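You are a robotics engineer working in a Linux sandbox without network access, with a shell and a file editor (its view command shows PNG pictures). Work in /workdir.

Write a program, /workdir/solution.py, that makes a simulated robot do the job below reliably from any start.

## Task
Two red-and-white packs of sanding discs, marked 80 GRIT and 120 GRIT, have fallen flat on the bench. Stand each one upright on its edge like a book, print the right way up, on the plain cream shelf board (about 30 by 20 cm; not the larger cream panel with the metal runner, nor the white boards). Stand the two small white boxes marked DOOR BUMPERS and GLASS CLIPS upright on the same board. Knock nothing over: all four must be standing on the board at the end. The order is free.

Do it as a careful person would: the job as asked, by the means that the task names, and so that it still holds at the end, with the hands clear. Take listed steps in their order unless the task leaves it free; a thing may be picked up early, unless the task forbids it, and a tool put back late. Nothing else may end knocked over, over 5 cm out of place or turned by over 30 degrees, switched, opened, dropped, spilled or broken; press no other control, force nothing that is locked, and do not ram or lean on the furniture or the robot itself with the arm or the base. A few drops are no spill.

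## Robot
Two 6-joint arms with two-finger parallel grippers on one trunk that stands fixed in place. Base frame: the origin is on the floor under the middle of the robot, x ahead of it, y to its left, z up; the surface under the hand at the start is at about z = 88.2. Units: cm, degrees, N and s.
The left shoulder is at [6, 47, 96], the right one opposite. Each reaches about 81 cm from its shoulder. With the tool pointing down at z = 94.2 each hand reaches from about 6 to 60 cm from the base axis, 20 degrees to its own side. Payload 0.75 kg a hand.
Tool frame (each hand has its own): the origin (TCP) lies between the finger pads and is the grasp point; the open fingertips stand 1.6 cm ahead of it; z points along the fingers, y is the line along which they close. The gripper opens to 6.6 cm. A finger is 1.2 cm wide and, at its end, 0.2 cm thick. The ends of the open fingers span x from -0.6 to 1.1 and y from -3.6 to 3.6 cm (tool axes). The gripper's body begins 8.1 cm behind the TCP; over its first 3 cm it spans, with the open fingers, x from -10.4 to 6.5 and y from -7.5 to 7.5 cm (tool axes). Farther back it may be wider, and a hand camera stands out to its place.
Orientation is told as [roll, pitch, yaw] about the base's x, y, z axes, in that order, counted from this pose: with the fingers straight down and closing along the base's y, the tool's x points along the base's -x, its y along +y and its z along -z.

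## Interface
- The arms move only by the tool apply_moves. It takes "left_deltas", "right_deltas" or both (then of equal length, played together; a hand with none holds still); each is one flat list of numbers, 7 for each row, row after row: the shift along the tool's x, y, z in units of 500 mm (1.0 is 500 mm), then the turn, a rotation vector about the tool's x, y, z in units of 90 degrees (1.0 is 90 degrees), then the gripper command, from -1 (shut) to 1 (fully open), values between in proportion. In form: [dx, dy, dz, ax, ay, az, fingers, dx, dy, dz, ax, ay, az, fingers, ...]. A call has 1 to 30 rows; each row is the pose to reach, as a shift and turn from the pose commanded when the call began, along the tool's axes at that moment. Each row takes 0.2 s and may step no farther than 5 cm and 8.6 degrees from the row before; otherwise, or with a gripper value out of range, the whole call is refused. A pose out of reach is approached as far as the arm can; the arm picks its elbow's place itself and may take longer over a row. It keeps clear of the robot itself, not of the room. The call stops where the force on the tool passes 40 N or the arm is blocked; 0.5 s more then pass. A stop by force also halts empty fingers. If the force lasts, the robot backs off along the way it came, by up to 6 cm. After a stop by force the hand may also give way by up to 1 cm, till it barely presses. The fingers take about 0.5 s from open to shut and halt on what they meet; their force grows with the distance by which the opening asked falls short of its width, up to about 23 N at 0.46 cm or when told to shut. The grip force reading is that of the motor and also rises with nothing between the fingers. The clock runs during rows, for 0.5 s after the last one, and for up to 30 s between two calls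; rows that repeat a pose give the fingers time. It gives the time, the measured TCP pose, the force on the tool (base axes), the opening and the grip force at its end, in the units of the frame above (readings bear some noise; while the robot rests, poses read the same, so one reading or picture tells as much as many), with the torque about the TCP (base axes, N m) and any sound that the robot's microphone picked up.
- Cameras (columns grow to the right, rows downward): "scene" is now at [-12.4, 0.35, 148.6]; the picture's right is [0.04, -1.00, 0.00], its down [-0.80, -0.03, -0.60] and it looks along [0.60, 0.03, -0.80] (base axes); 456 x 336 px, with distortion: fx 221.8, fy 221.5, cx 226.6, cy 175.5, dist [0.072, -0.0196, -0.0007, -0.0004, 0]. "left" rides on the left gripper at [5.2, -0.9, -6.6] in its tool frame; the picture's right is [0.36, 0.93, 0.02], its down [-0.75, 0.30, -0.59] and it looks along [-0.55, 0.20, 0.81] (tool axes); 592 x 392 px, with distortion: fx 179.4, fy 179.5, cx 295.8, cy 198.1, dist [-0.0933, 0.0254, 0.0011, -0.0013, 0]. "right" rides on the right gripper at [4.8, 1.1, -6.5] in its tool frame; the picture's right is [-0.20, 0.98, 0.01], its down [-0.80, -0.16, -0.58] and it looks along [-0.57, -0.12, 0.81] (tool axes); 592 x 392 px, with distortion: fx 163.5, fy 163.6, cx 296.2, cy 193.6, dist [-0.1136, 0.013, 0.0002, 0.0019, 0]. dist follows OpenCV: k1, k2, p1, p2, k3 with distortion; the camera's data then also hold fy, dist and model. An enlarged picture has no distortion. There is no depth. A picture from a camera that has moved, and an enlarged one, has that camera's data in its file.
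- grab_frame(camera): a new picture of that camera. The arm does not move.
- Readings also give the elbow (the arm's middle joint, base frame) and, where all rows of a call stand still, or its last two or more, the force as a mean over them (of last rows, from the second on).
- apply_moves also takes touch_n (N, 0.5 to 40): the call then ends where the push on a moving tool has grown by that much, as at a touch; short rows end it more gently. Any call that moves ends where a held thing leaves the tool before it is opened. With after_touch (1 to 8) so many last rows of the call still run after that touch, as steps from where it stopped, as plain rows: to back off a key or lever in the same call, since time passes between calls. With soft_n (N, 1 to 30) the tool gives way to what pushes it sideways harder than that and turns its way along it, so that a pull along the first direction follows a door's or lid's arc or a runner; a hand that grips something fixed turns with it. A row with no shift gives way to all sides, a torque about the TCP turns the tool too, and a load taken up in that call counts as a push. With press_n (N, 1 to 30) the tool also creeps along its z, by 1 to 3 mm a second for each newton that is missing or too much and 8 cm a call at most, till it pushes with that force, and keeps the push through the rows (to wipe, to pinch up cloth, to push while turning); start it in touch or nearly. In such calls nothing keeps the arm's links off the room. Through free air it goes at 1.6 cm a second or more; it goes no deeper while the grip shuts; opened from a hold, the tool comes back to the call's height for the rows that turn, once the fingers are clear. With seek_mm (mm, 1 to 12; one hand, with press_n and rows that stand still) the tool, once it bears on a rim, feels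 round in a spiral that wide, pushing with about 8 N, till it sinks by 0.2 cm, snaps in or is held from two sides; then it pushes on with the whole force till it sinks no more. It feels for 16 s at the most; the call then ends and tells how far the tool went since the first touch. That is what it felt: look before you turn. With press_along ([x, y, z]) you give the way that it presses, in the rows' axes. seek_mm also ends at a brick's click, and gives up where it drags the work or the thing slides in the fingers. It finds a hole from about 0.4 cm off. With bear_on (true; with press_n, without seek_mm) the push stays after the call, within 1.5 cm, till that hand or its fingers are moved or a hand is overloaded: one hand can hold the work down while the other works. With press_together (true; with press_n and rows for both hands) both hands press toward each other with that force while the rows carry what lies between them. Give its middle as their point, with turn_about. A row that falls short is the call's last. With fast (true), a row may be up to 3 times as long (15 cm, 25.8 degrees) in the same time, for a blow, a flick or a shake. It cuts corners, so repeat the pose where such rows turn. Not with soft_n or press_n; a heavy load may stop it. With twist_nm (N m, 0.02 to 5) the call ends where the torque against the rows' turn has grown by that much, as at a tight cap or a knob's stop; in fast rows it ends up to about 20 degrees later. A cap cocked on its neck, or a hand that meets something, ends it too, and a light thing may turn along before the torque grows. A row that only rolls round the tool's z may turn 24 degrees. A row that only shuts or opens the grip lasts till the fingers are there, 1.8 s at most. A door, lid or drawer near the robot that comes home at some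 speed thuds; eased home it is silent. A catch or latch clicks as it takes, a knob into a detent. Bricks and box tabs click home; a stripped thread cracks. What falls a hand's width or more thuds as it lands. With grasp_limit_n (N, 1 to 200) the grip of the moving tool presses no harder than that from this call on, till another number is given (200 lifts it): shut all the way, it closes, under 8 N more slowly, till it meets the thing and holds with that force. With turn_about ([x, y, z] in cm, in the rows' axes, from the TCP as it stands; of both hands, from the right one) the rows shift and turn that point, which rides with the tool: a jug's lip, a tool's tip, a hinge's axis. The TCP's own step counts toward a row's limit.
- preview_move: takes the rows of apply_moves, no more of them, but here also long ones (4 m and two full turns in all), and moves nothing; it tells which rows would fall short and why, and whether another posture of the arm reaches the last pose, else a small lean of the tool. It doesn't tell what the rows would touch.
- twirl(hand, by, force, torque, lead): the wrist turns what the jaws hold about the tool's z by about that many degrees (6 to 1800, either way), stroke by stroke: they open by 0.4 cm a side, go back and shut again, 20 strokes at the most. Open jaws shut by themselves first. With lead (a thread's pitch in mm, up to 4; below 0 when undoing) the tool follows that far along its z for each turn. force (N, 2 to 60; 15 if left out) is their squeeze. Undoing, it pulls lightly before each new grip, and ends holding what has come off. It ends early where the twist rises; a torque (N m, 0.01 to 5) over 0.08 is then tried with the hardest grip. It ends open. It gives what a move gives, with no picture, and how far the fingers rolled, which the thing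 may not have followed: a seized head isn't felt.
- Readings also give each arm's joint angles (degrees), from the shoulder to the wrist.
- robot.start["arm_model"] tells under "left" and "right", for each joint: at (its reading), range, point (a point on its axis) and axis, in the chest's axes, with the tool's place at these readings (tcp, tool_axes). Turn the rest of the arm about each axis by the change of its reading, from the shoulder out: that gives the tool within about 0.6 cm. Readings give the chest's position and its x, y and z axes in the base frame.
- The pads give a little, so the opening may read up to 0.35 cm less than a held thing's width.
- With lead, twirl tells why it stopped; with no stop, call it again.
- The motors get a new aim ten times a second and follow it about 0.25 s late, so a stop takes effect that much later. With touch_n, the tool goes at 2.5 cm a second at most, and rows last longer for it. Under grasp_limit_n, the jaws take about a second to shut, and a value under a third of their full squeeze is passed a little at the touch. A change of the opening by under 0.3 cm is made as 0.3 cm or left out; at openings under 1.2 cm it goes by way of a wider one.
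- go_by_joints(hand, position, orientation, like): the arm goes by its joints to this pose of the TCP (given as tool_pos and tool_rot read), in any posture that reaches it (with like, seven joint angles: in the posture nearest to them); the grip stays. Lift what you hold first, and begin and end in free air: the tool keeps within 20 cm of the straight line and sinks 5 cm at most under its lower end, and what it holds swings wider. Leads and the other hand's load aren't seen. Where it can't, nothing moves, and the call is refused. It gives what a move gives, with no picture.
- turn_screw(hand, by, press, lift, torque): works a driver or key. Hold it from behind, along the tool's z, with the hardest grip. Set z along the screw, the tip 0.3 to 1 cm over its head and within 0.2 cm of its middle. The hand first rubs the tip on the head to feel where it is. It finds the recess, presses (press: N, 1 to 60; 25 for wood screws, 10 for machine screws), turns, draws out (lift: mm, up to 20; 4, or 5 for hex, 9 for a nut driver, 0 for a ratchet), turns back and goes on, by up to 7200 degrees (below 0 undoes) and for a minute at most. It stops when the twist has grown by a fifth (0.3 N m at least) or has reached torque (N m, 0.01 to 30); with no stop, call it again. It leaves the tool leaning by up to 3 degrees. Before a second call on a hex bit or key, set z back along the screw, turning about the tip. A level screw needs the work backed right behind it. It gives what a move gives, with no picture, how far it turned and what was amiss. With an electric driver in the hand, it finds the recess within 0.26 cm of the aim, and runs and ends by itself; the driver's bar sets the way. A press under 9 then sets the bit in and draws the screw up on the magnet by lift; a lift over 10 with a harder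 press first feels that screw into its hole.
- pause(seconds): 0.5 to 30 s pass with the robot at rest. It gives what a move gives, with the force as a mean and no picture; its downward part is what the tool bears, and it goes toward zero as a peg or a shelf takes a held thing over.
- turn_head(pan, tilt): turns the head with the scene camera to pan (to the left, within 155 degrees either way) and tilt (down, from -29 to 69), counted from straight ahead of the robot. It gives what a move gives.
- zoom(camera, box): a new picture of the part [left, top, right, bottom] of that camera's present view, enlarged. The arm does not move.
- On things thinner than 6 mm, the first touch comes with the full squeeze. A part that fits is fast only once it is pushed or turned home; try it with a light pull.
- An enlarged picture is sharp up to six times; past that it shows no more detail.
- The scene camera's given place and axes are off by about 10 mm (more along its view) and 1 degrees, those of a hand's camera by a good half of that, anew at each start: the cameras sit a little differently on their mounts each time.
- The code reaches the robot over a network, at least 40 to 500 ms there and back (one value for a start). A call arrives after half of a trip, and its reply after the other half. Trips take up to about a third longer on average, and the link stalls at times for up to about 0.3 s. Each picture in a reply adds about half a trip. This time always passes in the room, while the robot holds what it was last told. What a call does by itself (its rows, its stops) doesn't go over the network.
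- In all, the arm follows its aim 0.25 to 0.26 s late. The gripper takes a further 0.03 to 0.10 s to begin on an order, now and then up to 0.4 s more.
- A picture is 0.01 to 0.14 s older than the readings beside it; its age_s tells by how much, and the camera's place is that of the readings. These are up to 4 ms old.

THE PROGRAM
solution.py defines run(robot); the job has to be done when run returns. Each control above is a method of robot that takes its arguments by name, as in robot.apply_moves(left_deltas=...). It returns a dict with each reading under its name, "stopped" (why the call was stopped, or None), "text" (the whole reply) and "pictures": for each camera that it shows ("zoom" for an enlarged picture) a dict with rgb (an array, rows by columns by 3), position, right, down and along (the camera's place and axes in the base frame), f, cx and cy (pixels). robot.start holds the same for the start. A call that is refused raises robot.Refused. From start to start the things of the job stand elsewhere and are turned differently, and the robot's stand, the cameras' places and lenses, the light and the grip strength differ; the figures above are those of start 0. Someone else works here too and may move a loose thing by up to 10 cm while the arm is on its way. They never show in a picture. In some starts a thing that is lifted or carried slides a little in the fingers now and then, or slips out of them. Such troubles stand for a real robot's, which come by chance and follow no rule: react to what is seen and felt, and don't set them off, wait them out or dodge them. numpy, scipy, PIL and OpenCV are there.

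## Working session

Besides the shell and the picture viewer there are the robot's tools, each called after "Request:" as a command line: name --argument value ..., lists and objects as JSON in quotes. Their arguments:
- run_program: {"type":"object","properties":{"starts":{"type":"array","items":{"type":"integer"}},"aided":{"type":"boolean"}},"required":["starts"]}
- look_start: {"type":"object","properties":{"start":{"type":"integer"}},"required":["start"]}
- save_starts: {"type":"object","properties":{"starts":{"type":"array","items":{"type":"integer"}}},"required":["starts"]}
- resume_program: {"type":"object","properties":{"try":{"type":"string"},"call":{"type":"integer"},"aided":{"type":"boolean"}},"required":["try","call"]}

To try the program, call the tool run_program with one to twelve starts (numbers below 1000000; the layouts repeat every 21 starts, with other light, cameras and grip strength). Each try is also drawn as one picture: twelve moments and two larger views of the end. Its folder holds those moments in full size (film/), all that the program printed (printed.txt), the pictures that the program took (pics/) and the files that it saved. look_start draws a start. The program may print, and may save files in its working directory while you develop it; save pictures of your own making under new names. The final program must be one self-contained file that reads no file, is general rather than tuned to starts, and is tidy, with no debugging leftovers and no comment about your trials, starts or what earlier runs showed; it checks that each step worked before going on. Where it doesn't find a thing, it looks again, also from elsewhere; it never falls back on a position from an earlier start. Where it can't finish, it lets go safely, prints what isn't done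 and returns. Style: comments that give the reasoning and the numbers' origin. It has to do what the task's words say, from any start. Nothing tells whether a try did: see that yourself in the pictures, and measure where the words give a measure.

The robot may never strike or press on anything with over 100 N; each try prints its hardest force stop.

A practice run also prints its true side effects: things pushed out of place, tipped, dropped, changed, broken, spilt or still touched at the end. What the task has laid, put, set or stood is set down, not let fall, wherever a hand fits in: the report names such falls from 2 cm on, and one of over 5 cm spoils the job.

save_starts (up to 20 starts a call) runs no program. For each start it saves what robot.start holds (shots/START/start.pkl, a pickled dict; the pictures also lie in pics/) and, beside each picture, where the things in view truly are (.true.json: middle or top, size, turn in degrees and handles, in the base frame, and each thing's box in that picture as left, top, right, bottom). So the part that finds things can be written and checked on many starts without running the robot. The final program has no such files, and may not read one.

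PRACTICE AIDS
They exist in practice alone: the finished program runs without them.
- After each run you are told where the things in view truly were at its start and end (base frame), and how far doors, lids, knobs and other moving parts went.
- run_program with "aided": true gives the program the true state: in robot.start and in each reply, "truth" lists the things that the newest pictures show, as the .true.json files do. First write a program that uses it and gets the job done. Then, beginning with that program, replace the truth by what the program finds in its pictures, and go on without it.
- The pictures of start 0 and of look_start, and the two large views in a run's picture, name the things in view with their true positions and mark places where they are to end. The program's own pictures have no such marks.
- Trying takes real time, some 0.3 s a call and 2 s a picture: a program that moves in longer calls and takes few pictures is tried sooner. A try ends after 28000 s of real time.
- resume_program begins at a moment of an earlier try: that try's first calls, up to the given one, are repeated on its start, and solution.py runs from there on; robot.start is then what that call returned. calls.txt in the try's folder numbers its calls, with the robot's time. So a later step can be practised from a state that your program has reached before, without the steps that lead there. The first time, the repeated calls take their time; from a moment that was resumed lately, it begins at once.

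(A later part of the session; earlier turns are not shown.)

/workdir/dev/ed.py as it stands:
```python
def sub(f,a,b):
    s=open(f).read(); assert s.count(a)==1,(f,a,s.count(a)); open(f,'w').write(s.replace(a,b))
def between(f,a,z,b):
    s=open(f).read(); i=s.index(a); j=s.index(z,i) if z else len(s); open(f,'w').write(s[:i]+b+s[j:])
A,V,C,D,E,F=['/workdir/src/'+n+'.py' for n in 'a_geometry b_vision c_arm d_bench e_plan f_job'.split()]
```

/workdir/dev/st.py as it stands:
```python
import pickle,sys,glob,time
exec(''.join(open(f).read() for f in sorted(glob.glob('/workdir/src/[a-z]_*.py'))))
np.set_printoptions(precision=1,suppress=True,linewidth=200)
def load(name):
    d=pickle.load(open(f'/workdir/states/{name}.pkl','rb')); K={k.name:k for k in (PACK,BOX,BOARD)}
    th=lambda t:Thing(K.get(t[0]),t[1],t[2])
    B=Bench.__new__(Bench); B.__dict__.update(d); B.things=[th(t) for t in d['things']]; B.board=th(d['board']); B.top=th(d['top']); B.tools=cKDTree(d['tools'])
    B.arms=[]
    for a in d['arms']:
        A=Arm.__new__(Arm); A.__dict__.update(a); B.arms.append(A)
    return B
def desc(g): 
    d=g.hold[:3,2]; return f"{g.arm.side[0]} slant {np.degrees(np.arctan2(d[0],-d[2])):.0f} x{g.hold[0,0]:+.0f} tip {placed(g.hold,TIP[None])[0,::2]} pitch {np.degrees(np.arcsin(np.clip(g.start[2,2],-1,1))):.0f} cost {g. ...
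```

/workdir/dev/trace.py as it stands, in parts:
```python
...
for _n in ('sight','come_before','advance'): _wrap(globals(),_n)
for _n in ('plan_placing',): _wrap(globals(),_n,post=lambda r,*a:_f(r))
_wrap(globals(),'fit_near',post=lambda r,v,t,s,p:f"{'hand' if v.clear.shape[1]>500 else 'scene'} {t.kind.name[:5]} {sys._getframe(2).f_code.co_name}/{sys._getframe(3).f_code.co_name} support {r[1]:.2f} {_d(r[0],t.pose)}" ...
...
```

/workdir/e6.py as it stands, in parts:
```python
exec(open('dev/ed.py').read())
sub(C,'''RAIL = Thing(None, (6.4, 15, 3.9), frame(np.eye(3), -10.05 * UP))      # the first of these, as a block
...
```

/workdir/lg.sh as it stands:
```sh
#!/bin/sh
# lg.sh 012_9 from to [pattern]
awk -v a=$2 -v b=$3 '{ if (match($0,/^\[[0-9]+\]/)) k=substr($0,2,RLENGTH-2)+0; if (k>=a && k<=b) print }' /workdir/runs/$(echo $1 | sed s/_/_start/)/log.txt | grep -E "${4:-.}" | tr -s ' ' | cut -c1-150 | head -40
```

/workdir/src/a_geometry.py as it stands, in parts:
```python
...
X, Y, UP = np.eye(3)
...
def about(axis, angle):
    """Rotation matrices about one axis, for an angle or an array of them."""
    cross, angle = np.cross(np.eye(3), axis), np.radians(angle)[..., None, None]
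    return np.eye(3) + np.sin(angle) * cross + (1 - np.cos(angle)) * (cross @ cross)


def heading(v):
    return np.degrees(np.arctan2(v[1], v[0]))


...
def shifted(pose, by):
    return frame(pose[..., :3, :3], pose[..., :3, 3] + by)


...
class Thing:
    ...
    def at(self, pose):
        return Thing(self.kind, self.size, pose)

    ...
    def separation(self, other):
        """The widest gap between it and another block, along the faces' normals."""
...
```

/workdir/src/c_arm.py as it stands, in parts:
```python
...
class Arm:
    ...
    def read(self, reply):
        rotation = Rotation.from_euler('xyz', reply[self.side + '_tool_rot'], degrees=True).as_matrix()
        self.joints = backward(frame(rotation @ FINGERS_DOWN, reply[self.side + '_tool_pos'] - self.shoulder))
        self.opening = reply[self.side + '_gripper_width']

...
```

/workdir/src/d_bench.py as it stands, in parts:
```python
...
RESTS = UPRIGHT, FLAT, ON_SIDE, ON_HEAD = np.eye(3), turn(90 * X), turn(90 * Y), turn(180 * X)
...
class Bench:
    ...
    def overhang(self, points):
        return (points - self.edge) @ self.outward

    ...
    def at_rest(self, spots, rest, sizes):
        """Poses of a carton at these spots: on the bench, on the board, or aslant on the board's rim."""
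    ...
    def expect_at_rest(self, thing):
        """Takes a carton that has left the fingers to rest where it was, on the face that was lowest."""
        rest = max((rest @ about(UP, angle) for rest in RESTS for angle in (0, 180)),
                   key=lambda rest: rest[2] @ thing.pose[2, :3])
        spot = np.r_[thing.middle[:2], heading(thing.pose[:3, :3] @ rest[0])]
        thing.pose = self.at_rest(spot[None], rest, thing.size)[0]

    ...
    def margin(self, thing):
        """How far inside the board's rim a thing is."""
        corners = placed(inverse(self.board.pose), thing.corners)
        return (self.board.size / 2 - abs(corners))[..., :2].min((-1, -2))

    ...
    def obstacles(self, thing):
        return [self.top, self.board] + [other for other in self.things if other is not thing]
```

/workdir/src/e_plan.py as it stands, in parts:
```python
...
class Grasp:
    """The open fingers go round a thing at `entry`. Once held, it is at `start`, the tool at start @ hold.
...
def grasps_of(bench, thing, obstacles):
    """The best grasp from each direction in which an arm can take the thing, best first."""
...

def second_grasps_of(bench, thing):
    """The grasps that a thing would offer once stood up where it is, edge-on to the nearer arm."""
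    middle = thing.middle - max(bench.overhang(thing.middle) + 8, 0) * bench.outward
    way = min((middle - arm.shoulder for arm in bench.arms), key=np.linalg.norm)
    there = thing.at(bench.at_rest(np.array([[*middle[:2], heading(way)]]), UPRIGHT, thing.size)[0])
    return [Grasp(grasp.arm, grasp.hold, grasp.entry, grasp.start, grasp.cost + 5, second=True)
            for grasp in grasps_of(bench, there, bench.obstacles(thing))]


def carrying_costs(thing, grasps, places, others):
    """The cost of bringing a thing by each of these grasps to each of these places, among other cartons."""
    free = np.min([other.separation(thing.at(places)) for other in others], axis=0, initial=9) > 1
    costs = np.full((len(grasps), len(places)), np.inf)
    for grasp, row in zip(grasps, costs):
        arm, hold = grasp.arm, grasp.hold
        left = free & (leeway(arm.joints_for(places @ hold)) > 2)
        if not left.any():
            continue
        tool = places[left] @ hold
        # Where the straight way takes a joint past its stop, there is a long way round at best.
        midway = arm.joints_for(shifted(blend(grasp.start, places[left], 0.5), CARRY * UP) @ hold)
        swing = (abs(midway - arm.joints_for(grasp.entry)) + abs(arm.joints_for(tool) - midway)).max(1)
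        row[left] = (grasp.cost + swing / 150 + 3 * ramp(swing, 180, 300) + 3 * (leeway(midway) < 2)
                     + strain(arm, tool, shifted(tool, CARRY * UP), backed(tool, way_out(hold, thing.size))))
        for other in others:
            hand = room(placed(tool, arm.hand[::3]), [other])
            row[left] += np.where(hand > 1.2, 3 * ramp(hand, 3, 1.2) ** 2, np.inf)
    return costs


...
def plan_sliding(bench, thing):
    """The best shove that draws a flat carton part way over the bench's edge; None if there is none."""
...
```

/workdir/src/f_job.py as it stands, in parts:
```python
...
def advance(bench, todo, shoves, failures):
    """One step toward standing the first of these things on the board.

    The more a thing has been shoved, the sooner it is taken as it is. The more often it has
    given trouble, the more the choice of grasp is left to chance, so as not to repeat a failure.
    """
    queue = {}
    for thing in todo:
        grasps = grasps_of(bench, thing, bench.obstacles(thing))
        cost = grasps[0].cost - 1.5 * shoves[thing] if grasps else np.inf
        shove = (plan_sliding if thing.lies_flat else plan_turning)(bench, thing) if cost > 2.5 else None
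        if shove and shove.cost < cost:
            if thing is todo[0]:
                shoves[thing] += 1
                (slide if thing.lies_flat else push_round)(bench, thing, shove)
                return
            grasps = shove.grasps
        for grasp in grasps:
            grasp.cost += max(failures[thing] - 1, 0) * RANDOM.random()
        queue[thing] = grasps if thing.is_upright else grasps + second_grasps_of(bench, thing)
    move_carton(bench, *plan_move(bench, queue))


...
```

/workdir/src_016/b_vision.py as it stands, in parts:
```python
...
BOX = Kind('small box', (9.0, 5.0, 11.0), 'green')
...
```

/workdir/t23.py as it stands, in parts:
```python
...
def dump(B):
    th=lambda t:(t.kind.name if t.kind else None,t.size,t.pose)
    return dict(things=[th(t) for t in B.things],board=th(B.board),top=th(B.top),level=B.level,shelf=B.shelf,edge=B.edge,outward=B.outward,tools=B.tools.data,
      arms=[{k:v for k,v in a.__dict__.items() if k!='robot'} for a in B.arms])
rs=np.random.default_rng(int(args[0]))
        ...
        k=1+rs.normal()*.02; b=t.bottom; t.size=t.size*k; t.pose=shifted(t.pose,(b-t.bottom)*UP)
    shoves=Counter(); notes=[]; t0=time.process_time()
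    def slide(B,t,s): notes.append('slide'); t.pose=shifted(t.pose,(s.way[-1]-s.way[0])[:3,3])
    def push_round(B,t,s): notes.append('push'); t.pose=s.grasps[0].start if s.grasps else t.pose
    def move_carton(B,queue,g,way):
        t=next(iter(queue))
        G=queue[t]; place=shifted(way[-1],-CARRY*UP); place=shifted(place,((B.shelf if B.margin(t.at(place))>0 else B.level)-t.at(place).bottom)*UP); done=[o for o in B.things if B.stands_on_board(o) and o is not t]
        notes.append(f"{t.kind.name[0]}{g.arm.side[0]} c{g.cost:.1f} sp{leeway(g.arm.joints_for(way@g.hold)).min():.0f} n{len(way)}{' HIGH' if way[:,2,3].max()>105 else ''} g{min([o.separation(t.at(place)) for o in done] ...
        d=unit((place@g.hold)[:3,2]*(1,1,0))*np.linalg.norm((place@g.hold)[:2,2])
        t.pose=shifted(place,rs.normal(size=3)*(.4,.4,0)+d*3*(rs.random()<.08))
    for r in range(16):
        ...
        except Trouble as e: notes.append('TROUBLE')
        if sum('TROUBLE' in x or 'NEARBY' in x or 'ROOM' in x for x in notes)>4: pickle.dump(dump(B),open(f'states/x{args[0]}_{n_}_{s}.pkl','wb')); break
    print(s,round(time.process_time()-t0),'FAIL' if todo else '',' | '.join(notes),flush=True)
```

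```bash
cd /workdir && cat > e7.py <<'EOF'
exec(open('dev/ed.py').read())
between(E,'def second_grasps_of(','def carrying_costs(','''def with_second_grasps(bench, thing, grasps):
    """A thing's grasps, and those that it would offer once stood up where it is, edge-on to the nearer arm."""
    if thing.is_upright or not grasps:
        return grasps
    middle = thing.middle - max(bench.overhang(thing.middle) + 8, 0) * bench.outward
    way = min((middle - arm.shoulder for arm in bench.arms), key=np.linalg.norm)
    there = thing.at(bench.at_rest(np.array([[*middle[:2], heading(way)]]), UPRIGHT, thing.size)[0])
    return grasps + [Grasp(grasp.arm, grasp.hold, grasp.entry, grasp.start, grasps[0].cost + 5 + grasp.cost, True)
                     for grasp in grasps_of(bench, there, bench.obstacles(thing))]


''')
sub(F,'queue[thing] = grasps if thing.is_upright else grasps + second_grasps_of(bench, thing)','queue[thing] = with_second_grasps(bench, thing, grasps)')
EOF
python3 e7.py
cat > t27.py <<'EOF'
# recovery: one carton falls somewhere on its way, in a random rest
s=open('t23.py').read()
s=s.replace("        t.pose=shifted(place,rs","""        cnt[0]+=1
        if cnt[0]==when:
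            for _ in range(300):
                k=rs.choice(4,p=(.05,.75,.15,.05)); rest=RESTS[k]@about(UP,180*rs.integers(2))
                spot=np.r_[way[rs.integers(len(way)//3,len(way))][:2,3]+rs.normal(size=2)*4,rs.uniform(0,360)]
                p=B.at_rest(spot[None],rest,t.size)[0]
                if B.overhang(p[:3,3])<-2 and min(o.separation(t.at(p)) for o in B.things if o is not t)>0.3: break
            t.pose=p; notes.append(f"DROP{'UFSH'[k]} {p[:2,3].round()} top{heading(p[:3,2]):.0f} m{B.margin(t):.0f} tilt{np.degrees(np.arccos(abs(p[2,:3]).max().clip(0,1))):.0f}"); pickle.dump(dump(B),open(f'states/d{args[0]}_{n_}_{s}.pkl','wb')); return
        t.pose=shifted(place,rs""").replace("shoves=Counter();","shoves=Counter(); cnt=[0]; when=rs.choice([1,2,3,3,4,4]);")
s=s.replace("t.pose=shifted(t.pose,(s.way[-1]-s.way[0])[:3,3])","t.pose=shifted(t.pose,(s.way[-1]-s.way[0])[:3,3]); B.expect_at_rest(t)")
s=s.replace("for x in notes)>4","for x in notes)>4 or notes[-2:]==['TROUBLE']*2")
exec(s)
EOF
(OMP_NUM_THREADS=1 timeout 560 python3 t27.py 7 0 1 2 3 4 5 6 7 8 9 10 11 12 13 14 16 17 18 19 20 > v/s1.txt 2>&1 &) ; OMP_NUM_THREADS=1 timeout 565 python3 t27.py 8 20 19 18 17 16 14 13 12 11 10 9 8 7 6 5 4 3 2 1 0 > v/s2.txt 2>&1; cat v/s1.txt v/s2.txt | sed -E 's/ sp[0-9]+ n[0-9]+//g; s/ g[0-9.]+ m[-0-9.]+//g' | cut -c1-190
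```

```text
0 21 FAIL sl c0.9 | DROPF [46.  4.] top89 m-3 tilt0 | TROUBLE | TROUBLE
1 23  sl c0.9 | sr c0.1 | slide | pl c1.9 | slide | pr c1.7 | DROPF [ 34. -32.] top148 m-23 tilt0 | slide | pr c1.7
2 24  push | sl c3.4 | DROPS [56.  5.] top128 m-5 tilt0 | sl c1.3 | sr c0.6 | slide | pr c2.0 | slide | pr c2.2
3 27  sl c4.5 | sr c0.9 | slide | pl c1.4 | DROPF [39. 23.] top-49 m-18 tilt6 | slide | pl c11.2 | slide | pr c1.6
4 38  sl c0.4 | sr c0.1 | slide | pl c1.4 | DROPF [30. 20.] top23 m-21 tilt0 | slide | pl c13.9 NEARBY | pl c0.6 | slide | pr c1.4
5 24  push | sl c1.5 | DROPF [53. 19.] top-179 m-7 tilt17 | sl c7.8 | sr c2.0 | slide | pl c1.6 | slide | pr c1.9
6 19  sl c0.3 | sr c0.6 | slide | pr c1.2 | DROPU [ 35. -27.] top0 m-18 tilt0 | pr c0.2 | slide | pl c2.4
7 40  sl c4.0 | sr c0.6 | slide | pl c1.9 | slide | pl c3.4 | DROPF [34. -9.] top137 m-13 tilt8 | pr c5.3
8 48  push | sl c2.0 | sr c0.2 | slide | pr c6.0 | DROPF [40.  8.] top30 m-14 tilt7 | slide | pl c12.3 NEARBY | pl c1.1 | slide | pr c0.7
9 35  push | sl c1.3 | sr c0.9 | slide | pr c2.6 | DROPF [ 38. -19.] top-167 m-15 tilt7 | slide | pr c2.4 | slide | pl c1.2
10 49  sl c1.2 | sr c0.4 | slide | pl c1.4 | slide | pl c4.0 | DROPF [ 42. -10.] top3 m-14 tilt0 | slide | pr c16.3 NEARBY | pl c5.4
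11 46  push | sl c3.1 | sr c0.0 | slide | pr c3.6 | DROPF [ 28. -36.] top60 m-18 tilt6 | pr c8.2 NEARBY | pr c1.4 | slide | pr c3.0
12 26  sl c2.4 | sr c0.2 | slide | pl c1.8 | slide | pr c1.4 | DROPF [ 35. -32.] top163 m-19 tilt0 | slide | pr c0.9
13 50 FAIL sl c2.3 | sr c0.0 | DROPF [ 50. -25.] top-28 m-15 tilt0 | TROUBLE | TROUBLE
14 27  sl c0.4 | sr c0.2 | slide | pr c2.1 | slide | pr c1.8 | DROPS [ 36. -22.] top177 m-4 tilt0 | pr c1.0
16 45  sr c2.8 | sl c0.4 | slide | pr c2.4 | DROPF [ 38. -19.] top12 m-18 tilt0 | slide | pr c13.6 NEARBY | pr c1.0 | slide | pl c2.1
20 24  sl c0.6 | sr c0.3 | slide | pr c1.1 | DROPF [ 36. -30.] top-138 m-25 tilt0 | slide | pr c2.4 | slide | pl c1.2
19 32  sl c0.9 | sr c0.0 | slide | pl c1.6 | DROPF [35. 17.] top-99 m-17 tilt0 | slide | pl c4.6 NEARBY | pl c0.2 | slide | pr c1.2
18 66  push | sl c2.4 | sr c0.6 | DROPU [ 41. -23.] top0 m-4 tilt0 | sr c0.6 | slide | pr c3.1 HIGH | slide | pr c2.4
17 36  sl c1.7 | sr c0.6 | slide | pl c3.7 | slide | pl c2.3 | DROPF [41. 23.] top94 m-10 tilt10 | slide | pl c8.1
16 130  sr c2.7 | DROPF [ 49. -17.] top175 m-13 tilt0 | sl c0.2 | slide | sr c7.0 | slide | pr c1.6 NEARBY | pr c2.0 | slide | pl c2.4
14 60  sl c0.4 | sr c0.1 | slide | pr c2.9 | DROPF [43.  2.] top50 m-11 tilt10 | slide | pl c8.8 NEARBY | pl c0.9 | slide | pr c1.9
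13 36  sl c3.0 | sr c0.4 | slide | pr c1.7 | DROPF [ 33. -30.] top106 m-22 tilt0 | slide | pr c6.7 | slide | pl c2.3
12 25  sl c1.4 | sr c0.1 | slide | pl c2.4 | slide | pr c1.4 | DROPF [ 37. -27.] top178 m-12 tilt9 | slide | pr c1.4
11 28 FAIL push | sl c3.6 | sr c0.0 | DROPF [ 45. -24.] top-112 m-7 tilt17 | TROUBLE | TROUBLE
10 26  sl c1.2 | sr c0.4 | slide | pl c1.8 | DROPH [37. 26.] top18 m-15 tilt0 | pl c7.6 | slide | pl c4.0
9 28  push | sl c2.0 | sr c0.4 | DROPS [ 48. -19.] top-138 m-12 tilt0 | sr c1.2 | slide | pr c1.9 | slide | pl c1.8
8 45  push | sl c2.6 | sr c0.2 | DROPF [ 50. -16.] top179 m-3 tilt0 | TROUBLE | slide | sr c5.1 | slide | pl c2.6 | slide | pr c2.5
```

```bash
cd /workdir && cat > t28.py <<'EOF'
exec(open('dev/st.py').read())
for n in sys.argv[1:]:
    B=load(n); t=[t for t in B.things if t.kind is BOX and t.lies_flat][0]; print(n,t.middle,t.size,B.edge,B.level,[a.offset for a in B.arms])
    go=grasps_of; sw=sliding_way; out=[]
    def grasps_of(b,th,o):
        G=go(b,th,o); out.append(f'{th.middle[1]:.0f}:{len(G)}'+(f'/{G[0].cost:.0f}' if G else '')); return G
    def sliding_way(*a):
        r=sw(*a); out.append('Y' if r else 'n'); return r
    r=plan_sliding(B,t); print(' '.join(out),r and r.cost); grasps_of,sliding_way=go,sw
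EOF
python3 t28.py d7_0_0 d7_13_13 d8_8_11
```

```text
d7_0_0 [46.   3.6 92.7] [ 9.7  5.4 11.8] [22.9 25.9 88.2] 88.19999999999999 [array([-0.5, -0.1,  0.3]), array([ 0.1, -0.3,  0.6])]
42:0 -42:0 None
d7_13_13 [ 49.7 -25.4  91.1] [ 8.8  4.9 10.8] [22.6 22.3 88.6] 88.6 [array([1.2, 0.7, 1.3]), array([0.5, 0.6, 1.7])]
 None
d8_8_11 [ 44.9 -23.5  91.7] [ 8.9  4.9 10.8] [24.2 15.5 87.5] 87.5 [array([ 1.5, -0.2, -1.3]), array([ 0.9, -0.3, -0.9])]
 None
```

```bash
cd /workdir && cat mk.sh && sed -i "s/for _n in ('plan_placing',):/for _n in ('plan_placing','plan_standing_nearby'):/" dev/trace.py && cat > dev/force.py <<'EOF'
_wsg=with_second_grasps
def with_second_grasps(*a):
    G=_wsg(*a)
    for g in G: g.cost-=12*g.second
    return G
EOF
./mk.sh && cat dev/force.py >> solution.py && python3 -c "import ast;ast.parse(open('solution.py').read())"; cat br.sh | head -5; cat dev/brief.py 2>/dev/null | head -40
```

```text
#!/bin/sh
cd /workdir; cat src/[a-z]_*.py dev/spy.py dev/trace.py "$@" > solution.py; python3 -m py_compile solution.py
#!/bin/sh
cd /workdir; python3 dev/brief.py "$@" | sed -E 's/held-s\[0\.0,[^]]*\]/hs0/g; s/held-h\[0\.[0-7],[^]]*\]/hh-/g; s/low:scene small look_at\/sight [0-9.]+@[0-9]+ //g; s/the commanded pose is now the measured one//g' | grep -v '^ *Done' | cut -c1-1100
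import sys,re,glob
for d in sys.argv[1:]:
    L=open(d+'/log.txt').read().split('\n'); out=[]
    for l in L:
        k=l.split(']')[0][1:]
        if '> slide' in l: out.append(f'slide@{k}')
        elif '> push_round' in l: out.append(f'push@{k}')
        elif '> take' in l: m=re.search(r'<(\w+) .*<(\w)\w+ slant (\S+) .* cost (\S+)>',l); out.append(f'| {m[1]}:{m[2]},{m[3]},c{m[4]}@{k}')
        elif 'TROUBLE in play the arm was stopped' in l: pass
        elif 'TROUBLE' in l: out.append('!'+l.split('TROUBLE in ')[1][:70]+f'@{k}')
        elif l.startswith('  #'): out.append(re.sub(r'apply_moves |stopped in |the force on the tool passed its limit at | .the readings are.*measured one','',l.strip())[:130])
        elif 'plan_placing' in l and 'cost 0.0>' in l and out and (out[-1].startswith(('held','!'))): out.append('replan')
        elif 'watch_held' in l:
            n=[float(x) for x in re.findall(r'-?\d+\.\d*',l.split('support')[1])]
            if n[0]<.7 or max(map(abs,n[1:4]))>.9 or max(map(abs,n[4:]))>5: out.append(f'held-{l.split()[2][0]}{[round(x,1) for x in n]}@{k}'.replace(' ',''))
        elif 'fit_near' in l and 'watch_held' not in l and float(l.split('support ')[1][:4])<.75: out.append('low:'+' '.join(l.split()[2:7]).replace('support ','')+f'@{k}')
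        elif re.search(r'find\w* False',l): out.append(l.split()[1]+f' False@{k}')
        elif l.startswith('real'): out.append('real %.0f cpu %.0f'%(float(l.split()[1]),float(l.split()[3])))
    print('==',d[5:],' '.join(out)); print('   ',open(d+'/printed.txt').read().strip().split('\n')[-1][:150])
```

Request:
run_program --starts '[78,50,55,61]'

```text
start 78: the program ran to its end; ended at 591 s after 298 calls; force stops 0; side effects: none; picture: runs/017_start78/film.png
truly, at the start (base frame, cm): sanding disc pack middle [38.7, 31.1, 88.7], turned -85.0 degrees; adjustable shelf middle [54.0, 5.9, 88.2], turned -85.0 degrees; sanding disc pack middle [43.5, -22.7, 88.7], turned -85.0 degrees; hardware kit box middle [64.7, -26.5, 93.3], turned 5.0 degrees; hardware kit box middle [60.5, 31.1, 93.3], turned -83.0 degrees
truly, at the end (base frame, cm): sanding disc pack middle [47.1, 5.1, 95.7], turned 96.0 degrees; adjustable shelf middle [54.0, 5.9, 88.2], turned -85.0 degrees; sanding disc pack middle [52.9, -7.0, 95.7], turned -173.0 degrees; hardware kit box middle [56.6, 3.9, 95.1], turned 66.0 degrees; hardware kit box middle [55.4, 16.9, 95.1], turned 6.0 degrees; slab drawer front middle [53.2, -72.9, 88.3], turned -85.0 degrees; cordless drill middle [75.2, 62.0, 101.0], turned 1.0 degrees; carpenter pencil middle [36.6, 84.1, 87.7], turned 95.0 degrees; bar pull middle [42.6, 84.6, 87.8], turned -85.0 degrees
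truly, parts that move: cordless drill direction switch turns from -25 (shut) to 25 (open) degrees: -25 at the start, -25 to -25 on the way, -25 at the end; cordless drill trigger slides from 0 (shut) to 8 (open) mm: -0 at the start, -0 to -0 on the way, -0 at the end; impact driver direction switch turns from -25 (shut) to 25 (open) degrees: -25 at the start, -25 to -25 on the way, -25 at the end; right runner screw slides from 0 (shut) to 12 (open) mm: 0 at the start, 0 to 0 on the way, 0 at the end; hinge mounting plate slides from 0 (shut) to 12 (open) mm: -0 at the start, -0 to -0 on the way, -0 at the end; front hinge plate screw slides from 0 (shut) to 12 (open) mm: 0 at the start, 0 to 0 on the way, 0 at the end; back hinge plate screw slides from 0 (shut) to 12 (open) mm: 0 at the start, 0 to 0 on the way, 0 at the end; drawer runner rail slides from 0 (shut) to 12 (open) mm: -0 at the start, -0 to -0 on the way, -0 at the end
Trouble with a pack of sanding discs: it has slipped out of the fingers. Looking again.
Done: both packs and both boxes stand upright on the board.

start 50: the program ran to its end; ended at 434 s after 313 calls; force stops 0; side effects: none; picture: runs/017_start50/film.png
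truly, at the start (base frame, cm): sanding disc pack middle [36.3, 27.5, 90.6], turned -80.0 degrees; adjustable shelf middle [41.2, -7.1, 89.9], turned 1.0 degrees; sanding disc pack middle [31.2, -26.6, 90.6], turned -94.0 degrees; hardware kit box middle [55.9, 24.8, 94.5], turned 56.0 degrees; hardware kit box middle [45.6, -28.3, 94.5], turned -71.0 degrees
truly, at the end (base frame, cm): sanding disc pack middle [35.1, -1.8, 98.0], turned 1.0 degrees; adjustable shelf middle [41.2, -7.1, 89.9], turned 1.0 degrees; sanding disc pack middle [47.1, -13.0, 98.0], turned 1.0 degrees; hardware kit box middle [48.7, -3.2, 96.3], turned 6.0 degrees; hardware kit box middle [32.9, -12.0, 96.3], turned 1.0 degrees; cabinet knob middle [52.1, -54.8, 90.4], turned -53.0 degrees; slab drawer front middle [36.6, -77.7, 89.9], turned -76.0 degrees; impact driver direction switch middle [66.0, -41.9, 112.0], turned to -25.0 degrees (shut -25.0, open 25.0); cordless drill direction switch middle [68.9, 53.5, 112.0], turned to -25.0 degrees (shut -25.0, open 25.0); cabinet knob middle [56.8, -64.8, 90.4], turned -100.0 degrees; carpenter pencil middle [41.3, 80.4, 89.3], turned -94.0 degrees; impact driver middle [70.5, -41.5, 102.6], turned 6.0 degrees; bar pull middle [47.3, 80.0, 89.5], turned -94.0 degrees; cordless drill middle [75.9, 52.5, 102.6], turned -8.0 degrees; impact driver trigger middle [70.2, -41.5, 103.7], slid to -0.0 (shut 0.0, open 0.8); cordless drill trigger middle [73.0, 52.9, 103.7], slid to -0.0 (shut 0.0, open 0.8)
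truly, parts that move: impact driver trigger slides from 0 (shut) to 8 (open) mm: -0 at the start, -0 to -0 on the way, -0 at the end; impact driver direction switch turns from -25 (shut) to 25 (open) degrees: -25 at the start, -25 to -25 on the way, -25 at the end; cordless drill direction switch turns from -25 (shut) to 25 (open) degrees: -25 at the start, -25 to -25 on the way, -25 at the end; cordless drill trigger slides from 0 (shut) to 8 (open) mm: -0 at the start, -0 to -0 on the way, -0 at the end; toggle clamp lever turns from 0 (shut) to 80 (open) degrees: 80 at the start, 80 to 80 on the way, 80 at the end; hinge mounting plate slides from 0 (shut) to 12 (open) mm: -0 at the start, -0 to -0 on the way, -0 at the end; left runner screw slides from 0 (shut) to 12 (open) mm: 12 at the start, 12 to 12 on the way, 12 at the end; drawer runner rail slides from 0 (shut) to 12 (open) mm: -0 at the start, -0 to -0 on the way, -0 at the end
Trouble with a pack of sanding discs: it has been moved. Looking again.
Trouble with a pack of sanding discs: it can't be brought on as it is held now. Looking again.
Done: both packs and both boxes stand upright on the board.

start 55: the program ran to its end; ended at 413 s after 302 calls; force stops 0; side effects: none; picture: runs/017_start55/film.png
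truly, at the start (base frame, cm): sanding disc pack middle [27.9, 22.7, 90.2], turned -86.0 degrees; adjustable shelf middle [34.4, -2.2, 89.5], turned 91.0 degrees; sanding disc pack middle [31.6, -31.2, 90.2], turned -86.0 degrees; hardware kit box middle [46.0, -31.8, 94.2], turned 158.0 degrees; hardware kit box middle [67.5, 14.4, 94.2], turned 2.0 degrees; hinge mounting plate middle [63.0, -5.6, 90.7], slid to -0.0 (shut 0.0, open 1.2); impact driver direction switch middle [67.6, -41.0, 111.7], turned to -25.0 degrees (shut -25.0, open 25.0)
truly, at the end (base frame, cm): sanding disc pack middle [28.2, -0.1, 98.0], turned 91.0 degrees; adjustable shelf middle [34.4, -2.2, 89.5], turned 91.0 degrees; sanding disc pack middle [34.4, -12.9, 98.0], turned -178.0 degrees; hardware kit box middle [38.0, -2.2, 96.0], turned -89.0 degrees; hardware kit box middle [37.8, 8.4, 96.0], turned 1.0 degrees; cordless drill direction switch middle [57.0, 53.8, 111.7], turned to -25.0 degrees (shut -25.0, open 25.0); cordless drill middle [64.1, 53.8, 102.3], turned 0.0 degrees; bar pull middle [36.5, 73.8, 89.2], turned -102.0 degrees; cabinet knob middle [54.2, -52.4, 90.1], turned -106.0 degrees; battery pack middle [59.6, 53.8, 91.1], turned 0.0 degrees; impact driver direction switch middle [67.6, -41.0, 111.7], turned to -25.0 degrees (shut -25.0, open 25.0); slab drawer front middle [41.5, -80.6, 89.6], turned -90.0 degrees; carpenter pencil middle [23.9, 80.6, 89.0], turned -80.0 degrees; cabinet knob middle [61.4, -63.5, 90.1], turned -47.0 degrees; impact driver middle [72.0, -39.9, 102.3], turned 14.0 degrees; battery pack middle [54.2, 88.5, 103.6], turned -166.0 degrees
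truly, parts that move: hinge mounting plate slides from 0 (shut) to 12 (open) mm: -0 at the start, -0 to -0 on the way, -0 at the end; impact driver direction switch turns from -25 (shut) to 25 (open) degrees: -25 at the start, -25 to -25 on the way, -25 at the end; cordless drill direction switch turns from -25 (shut) to 25 (open) degrees: -25 at the start, -25 to -25 on the way, -25 at the end; sander switch turns from -25 (shut) to 25 (open) degrees: -25 at the start, -25 to -25 on the way, -25 at the end; cordless drill trigger slides from 0 (shut) to 8 (open) mm: -0 at the start, -0 to -0 on the way, -0 at the end; toggle clamp lever turns from 0 (shut) to 80 (open) degrees: 80 at the start, 80 to 80 on the way, 80 at the end; drawer runner rail slides from 0 (shut) to 12 (open) mm: -0 at the start, -0 to -0 on the way, -0 at the end; front hinge plate screw slides from 0 (shut) to 12 (open) mm: 0 at the start, 0 to 0 on the way, 0 at the end
Trouble with a pack of sanding discs: it has been moved. Looking again.
Done: both packs and both boxes stand upright on the board.

start 61: the program ran to its end; ended at 459 s after 268 calls; force stops 0; side effects: none; picture: runs/017_start61/film.png
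truly, at the start (base frame, cm): sanding disc pack middle [26.7, 22.5, 89.4], turned -90.0 degrees; adjustable shelf middle [34.0, -2.0, 88.8], turned -2.0 degrees; sanding disc pack middle [26.3, -31.5, 89.4], turned -90.0 degrees; hardware kit box middle [42.9, -27.5, 93.5], turned 49.0 degrees; hardware kit box middle [46.7, 19.3, 93.5], turned 173.0 degrees; impact driver direction switch middle [62.4, -44.1, 111.0], turned to -25.0 degrees (shut -25.0, open 25.0); hinge mounting plate middle [62.7, -7.6, 90.1], slid to -0.0 (shut 0.0, open 1.2); impact driver middle [66.9, -43.4, 101.6], turned 10.0 degrees
truly, at the end (base frame, cm): sanding disc pack middle [30.5, 4.2, 96.9], turned 179.0 degrees; adjustable shelf middle [34.0, -2.0, 88.8], turned -2.0 degrees; sanding disc pack middle [36.9, -8.1, 96.9], turned 178.0 degrees; hardware kit box middle [22.9, -5.4, 95.3], turned 88.0 degrees; hardware kit box middle [45.3, 1.2, 95.3], turned 88.0 degrees; cordless drill middle [66.1, 50.7, 101.6], turned -4.0 degrees; cabinet knob middle [48.7, -55.9, 89.4], turned -49.0 degrees; slab drawer front middle [35.4, -74.0, 88.9], turned -76.0 degrees; carpenter pencil middle [27.0, 74.1, 88.3], turned -96.0 degrees; impact driver middle [66.9, -43.4, 101.6], turned 10.0 degrees; cabinet knob middle [53.3, -69.4, 89.4], turned -144.0 degrees; bar pull middle [37.0, 80.1, 88.5], turned -79.0 degrees; impact driver trigger middle [66.5, -43.4, 102.7], slid to -0.0 (shut 0.0, open 0.8); battery pack middle [61.6, 51.1, 90.4], turned -4.0 degrees; battery pack middle [64.9, -43.7, 90.4], turned 10.0 degrees; battery pack middle [66.4, -61.3, 90.4], turned 25.0 degrees
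truly, parts that move: impact driver direction switch turns from -25 (shut) to 25 (open) degrees: -25 at the start, -25 to -25 on the way, -25 at the end; hinge mounting plate slides from 0 (shut) to 12 (open) mm: -0 at the start, -0 to -0 on the way, -0 at the end; cordless drill direction switch turns from -25 (shut) to 25 (open) degrees: -25 at the start, -25 to -25 on the way, -25 at the end; impact driver trigger slides from 0 (shut) to 8 (open) mm: -0 at the start, -0 to -0 on the way, -0 at the end; cordless drill trigger slides from 0 (shut) to 8 (open) mm: -0 at the start, -0 to -0 on the way, -0 at the end; toggle clamp lever turns from 0 (shut) to 80 (open) degrees: 80 at the start, 80 to 80 on the way, 80 at the end; front hinge plate screw slides from 0 (shut) to 12 (open) mm: 0 at the start, 0 to 0 on the way, 0 at the end; left runner screw slides from 0 (shut) to 12 (open) mm: 12 at the start, 12 to 12 on the way, 12 at the end
Done: both packs and both boxes stand upright on the board.
```

```bash
cd /workdir && ./br.sh runs/017_*; ./lg.sh 017_50 100 320 'plan_|> |TROUBLE|watch_held'
```

```text
== 017_start50 push@12 | small:l,70,c2.5@31 hs0@46 held-s[0.8,0.1,2.0,0.4,-0.9,1.7,-6.7]@51 replan hs0@56 replan | small:r,0,c0.0@70 slide@108 low:hand pack sight/g 0.00@113 low:scene pack look_at/sight 0.00@114 !sight it has been moved@114 low:scene pack look_at/follow 0.00@119 slide@125 | pack:l,7,c1.1@142 !advance it can't be brought on as it is held now@171 | pack:l,56,c1.7@178 hh-@196 hs0@197 hh-@201 hs0@202 slide@223 | pack:r,0,c1.1@240 | pack:r,28,c0.6@279 real 633 cpu 48
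== 017_start55 | small:l,-70,c3.5@12 hs0@30 hs0@35 | small:r,-28,c0.4@53 slide@92 | pack:r,14,c1.3@110 | pack:r,-7,c0.0@151 held-s[1.0,-0.7,0.6,0.9,-1.6,-0.7,-0.1]@168 held-s[0.9,-1.1,0.1,-0.3,-0.1,1.1,-0.2]@173 slide@194 !sight it has been moved@197 slide@204 | pack:l,-7,c1.2@221 held-s[0.9,-0.2,1.0,0.2,0.9,1.0,0.0]@243 | pack:l,-21,c0.2@263 real 615 cpu 40
== 017_start61 | small:l,42,c0.9@12 hh-@34 replan | small:r,0,c0.0@52 | pack:l,0,c2.4@90 | pack:l,-21,c0.2@132 slide@171 | pack:r,14,c2.3@188 | pack:r,-21,c0.2@228 hs0@249 real 651 cpu 40
== 017_start78 | small:r,70,c2.4@12 hs0@29 !move the way is out of reach@31 hs0@33 replan push@56 | small:l,-42,c0.9@74 slide@115 | pack:r,-14,c1.8@133 | pack:r,-49,c1.2@171 low:scene pack look_at/sight 0.00@175 low:scene pack look_at/sight 0.00@178 hs0@192 slide@217 | pack:l,-14,c1.8@234 # 249 row 8 (left hand): the held thing left the tool;  [] !advance it has slipped out of the fingers@249 | pack:l,-35,c0.6@257 hh-@273 hh-@278 real 758 cpu 49
[108] > slide <pack [36.21 28.38 91.12] yaw -80.1 up [-0. 1. -0.]> <left [-3.03 0.24 0. ] cost 1.8>
[114] TROUBLE in sight it has been moved
[125] > slide <pack [43.22 22.45 91.12] yaw -79.8 up [-0. 1. -0.]> <left [-10.46 0.82 0. ] cost 1.7>
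[142] plan_standing_nearby (<left slant 7 tip [0. 4.04] pitch 12 cost 1.1>, arr(32, 4, 4))
[142] plan_placing (<left slant 7 tip [0. 4.04] pitch 12 cost 1.1>, arr(32, 4, 4))
[142] > take <pack [33.38 23.4 91.12] yaw -78.3 up [-0. 1. -0.]> <left slant 7 tip [0. 4.04] pitch 12 cost 1.1>
[160] fit_near hand pack watch_held/carry support 0.84 [ 0.41 0.31 -0.45] [-2.1 1.8 0.2]
[161] fit_near scene pack look_at/watch_held support 0.90 [-0.75 0.63 0.47] [ 2.3 -0.5 -0.2]
[162] plan_placing None
[162] > set_down left <pack [39.41 24.44 99. ] yaw 44.9 up [-0.02 0.03 1. ]>
[171] TROUBLE in advance it can't be brought on as it is held now
[178] plan_placing (<left slant 56 tip [0. 2.24] pitch 90 cost 1.7>, arr(24, 4, 4))
[178] > take <pack [39.26 24.63 96.85] yaw 45.1 up [ 0. -0. 1.]> <left slant 56 tip [0. 2.24] pitch 90 cost 1.7>
[196] fit_near hand pack watch_held/carry support 0.00 [-0. -0. -0.] [-0. 0. -0.]
[197] fit_near scene pack look_at/watch_held support 0.00 [-0. -0. 0.] [ 0. 0. -0.]
[201] fit_near hand pack watch_held/carry support 0.00 [ 0. -0. -0.] [ 0. -0. -0.]
[202] fit_near scene pack look_at/watch_held support 0.00 [-0. 0. 0.] [-0. 0. -0.]
[206] > set_down left <pack [ 34.76 -0.51 103.28] yaw 0.3 up [0. 0. 1.]>
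[223] > slide <pack [ 30.77 -26.03 91.11] yaw -94.6 up [ 0. 1. -0.]> <right [-1.85 0.14 0. ] cost 1.3>
[240] plan_standing_nearby (<right slant 0 tip [0. 4.04] pitch 12 cost 1.1>, arr(49, 4, 4))
[240] plan_placing (<right slant 0 tip [0. 4.04] pitch 12 cost 1.1>, arr(49, 4, 4))
[240] > take <pack [ 29.5 -25.9 91.11] yaw -95.2 up [0. 1. 0.]> <right slant 0 tip [0. 4.04] pitch 12 cost 1.1>
[257] fit_near hand pack watch_held/carry support 0.81 [-0.01 -0.63 0.09] [ 0.5 -0.3 0.4]
[258] fit_near scene pack look_at/watch_held support 0.92 [ 0.02 0.27 -0.37] [-1.1 0.6 0.4]
[260] > set_down right <pack [ 32.5 -25.9 99.66] yaw 90.0 up [0. 0. 1.]>
[279] plan_placing (<right slant 28 tip [0. 3.24] pitch 90 cost 0.6>, arr(21, 4, 4))
[279] > take <pack [ 32.28 -25.53 96.84] yaw 90.2 up [ 0. -0. 1.]> <right slant 28 tip [0. 3.24] pitch 90 cost 0.6>
[294] fit_near hand pack watch_held/carry support 0.80 [ 0.11 -0.04 -0.15] [-0.9 -0.4 -0.1]
[295] fit_near scene pack look_at/watch_held support 0.87 [-0.38 -0.1 0.77] [ 0.8 0.4 -0.3]
[297] > set_down right <pack [ 46.82 -12.45 101.47] yaw 0.3 up [0. 0. 1.]>
```

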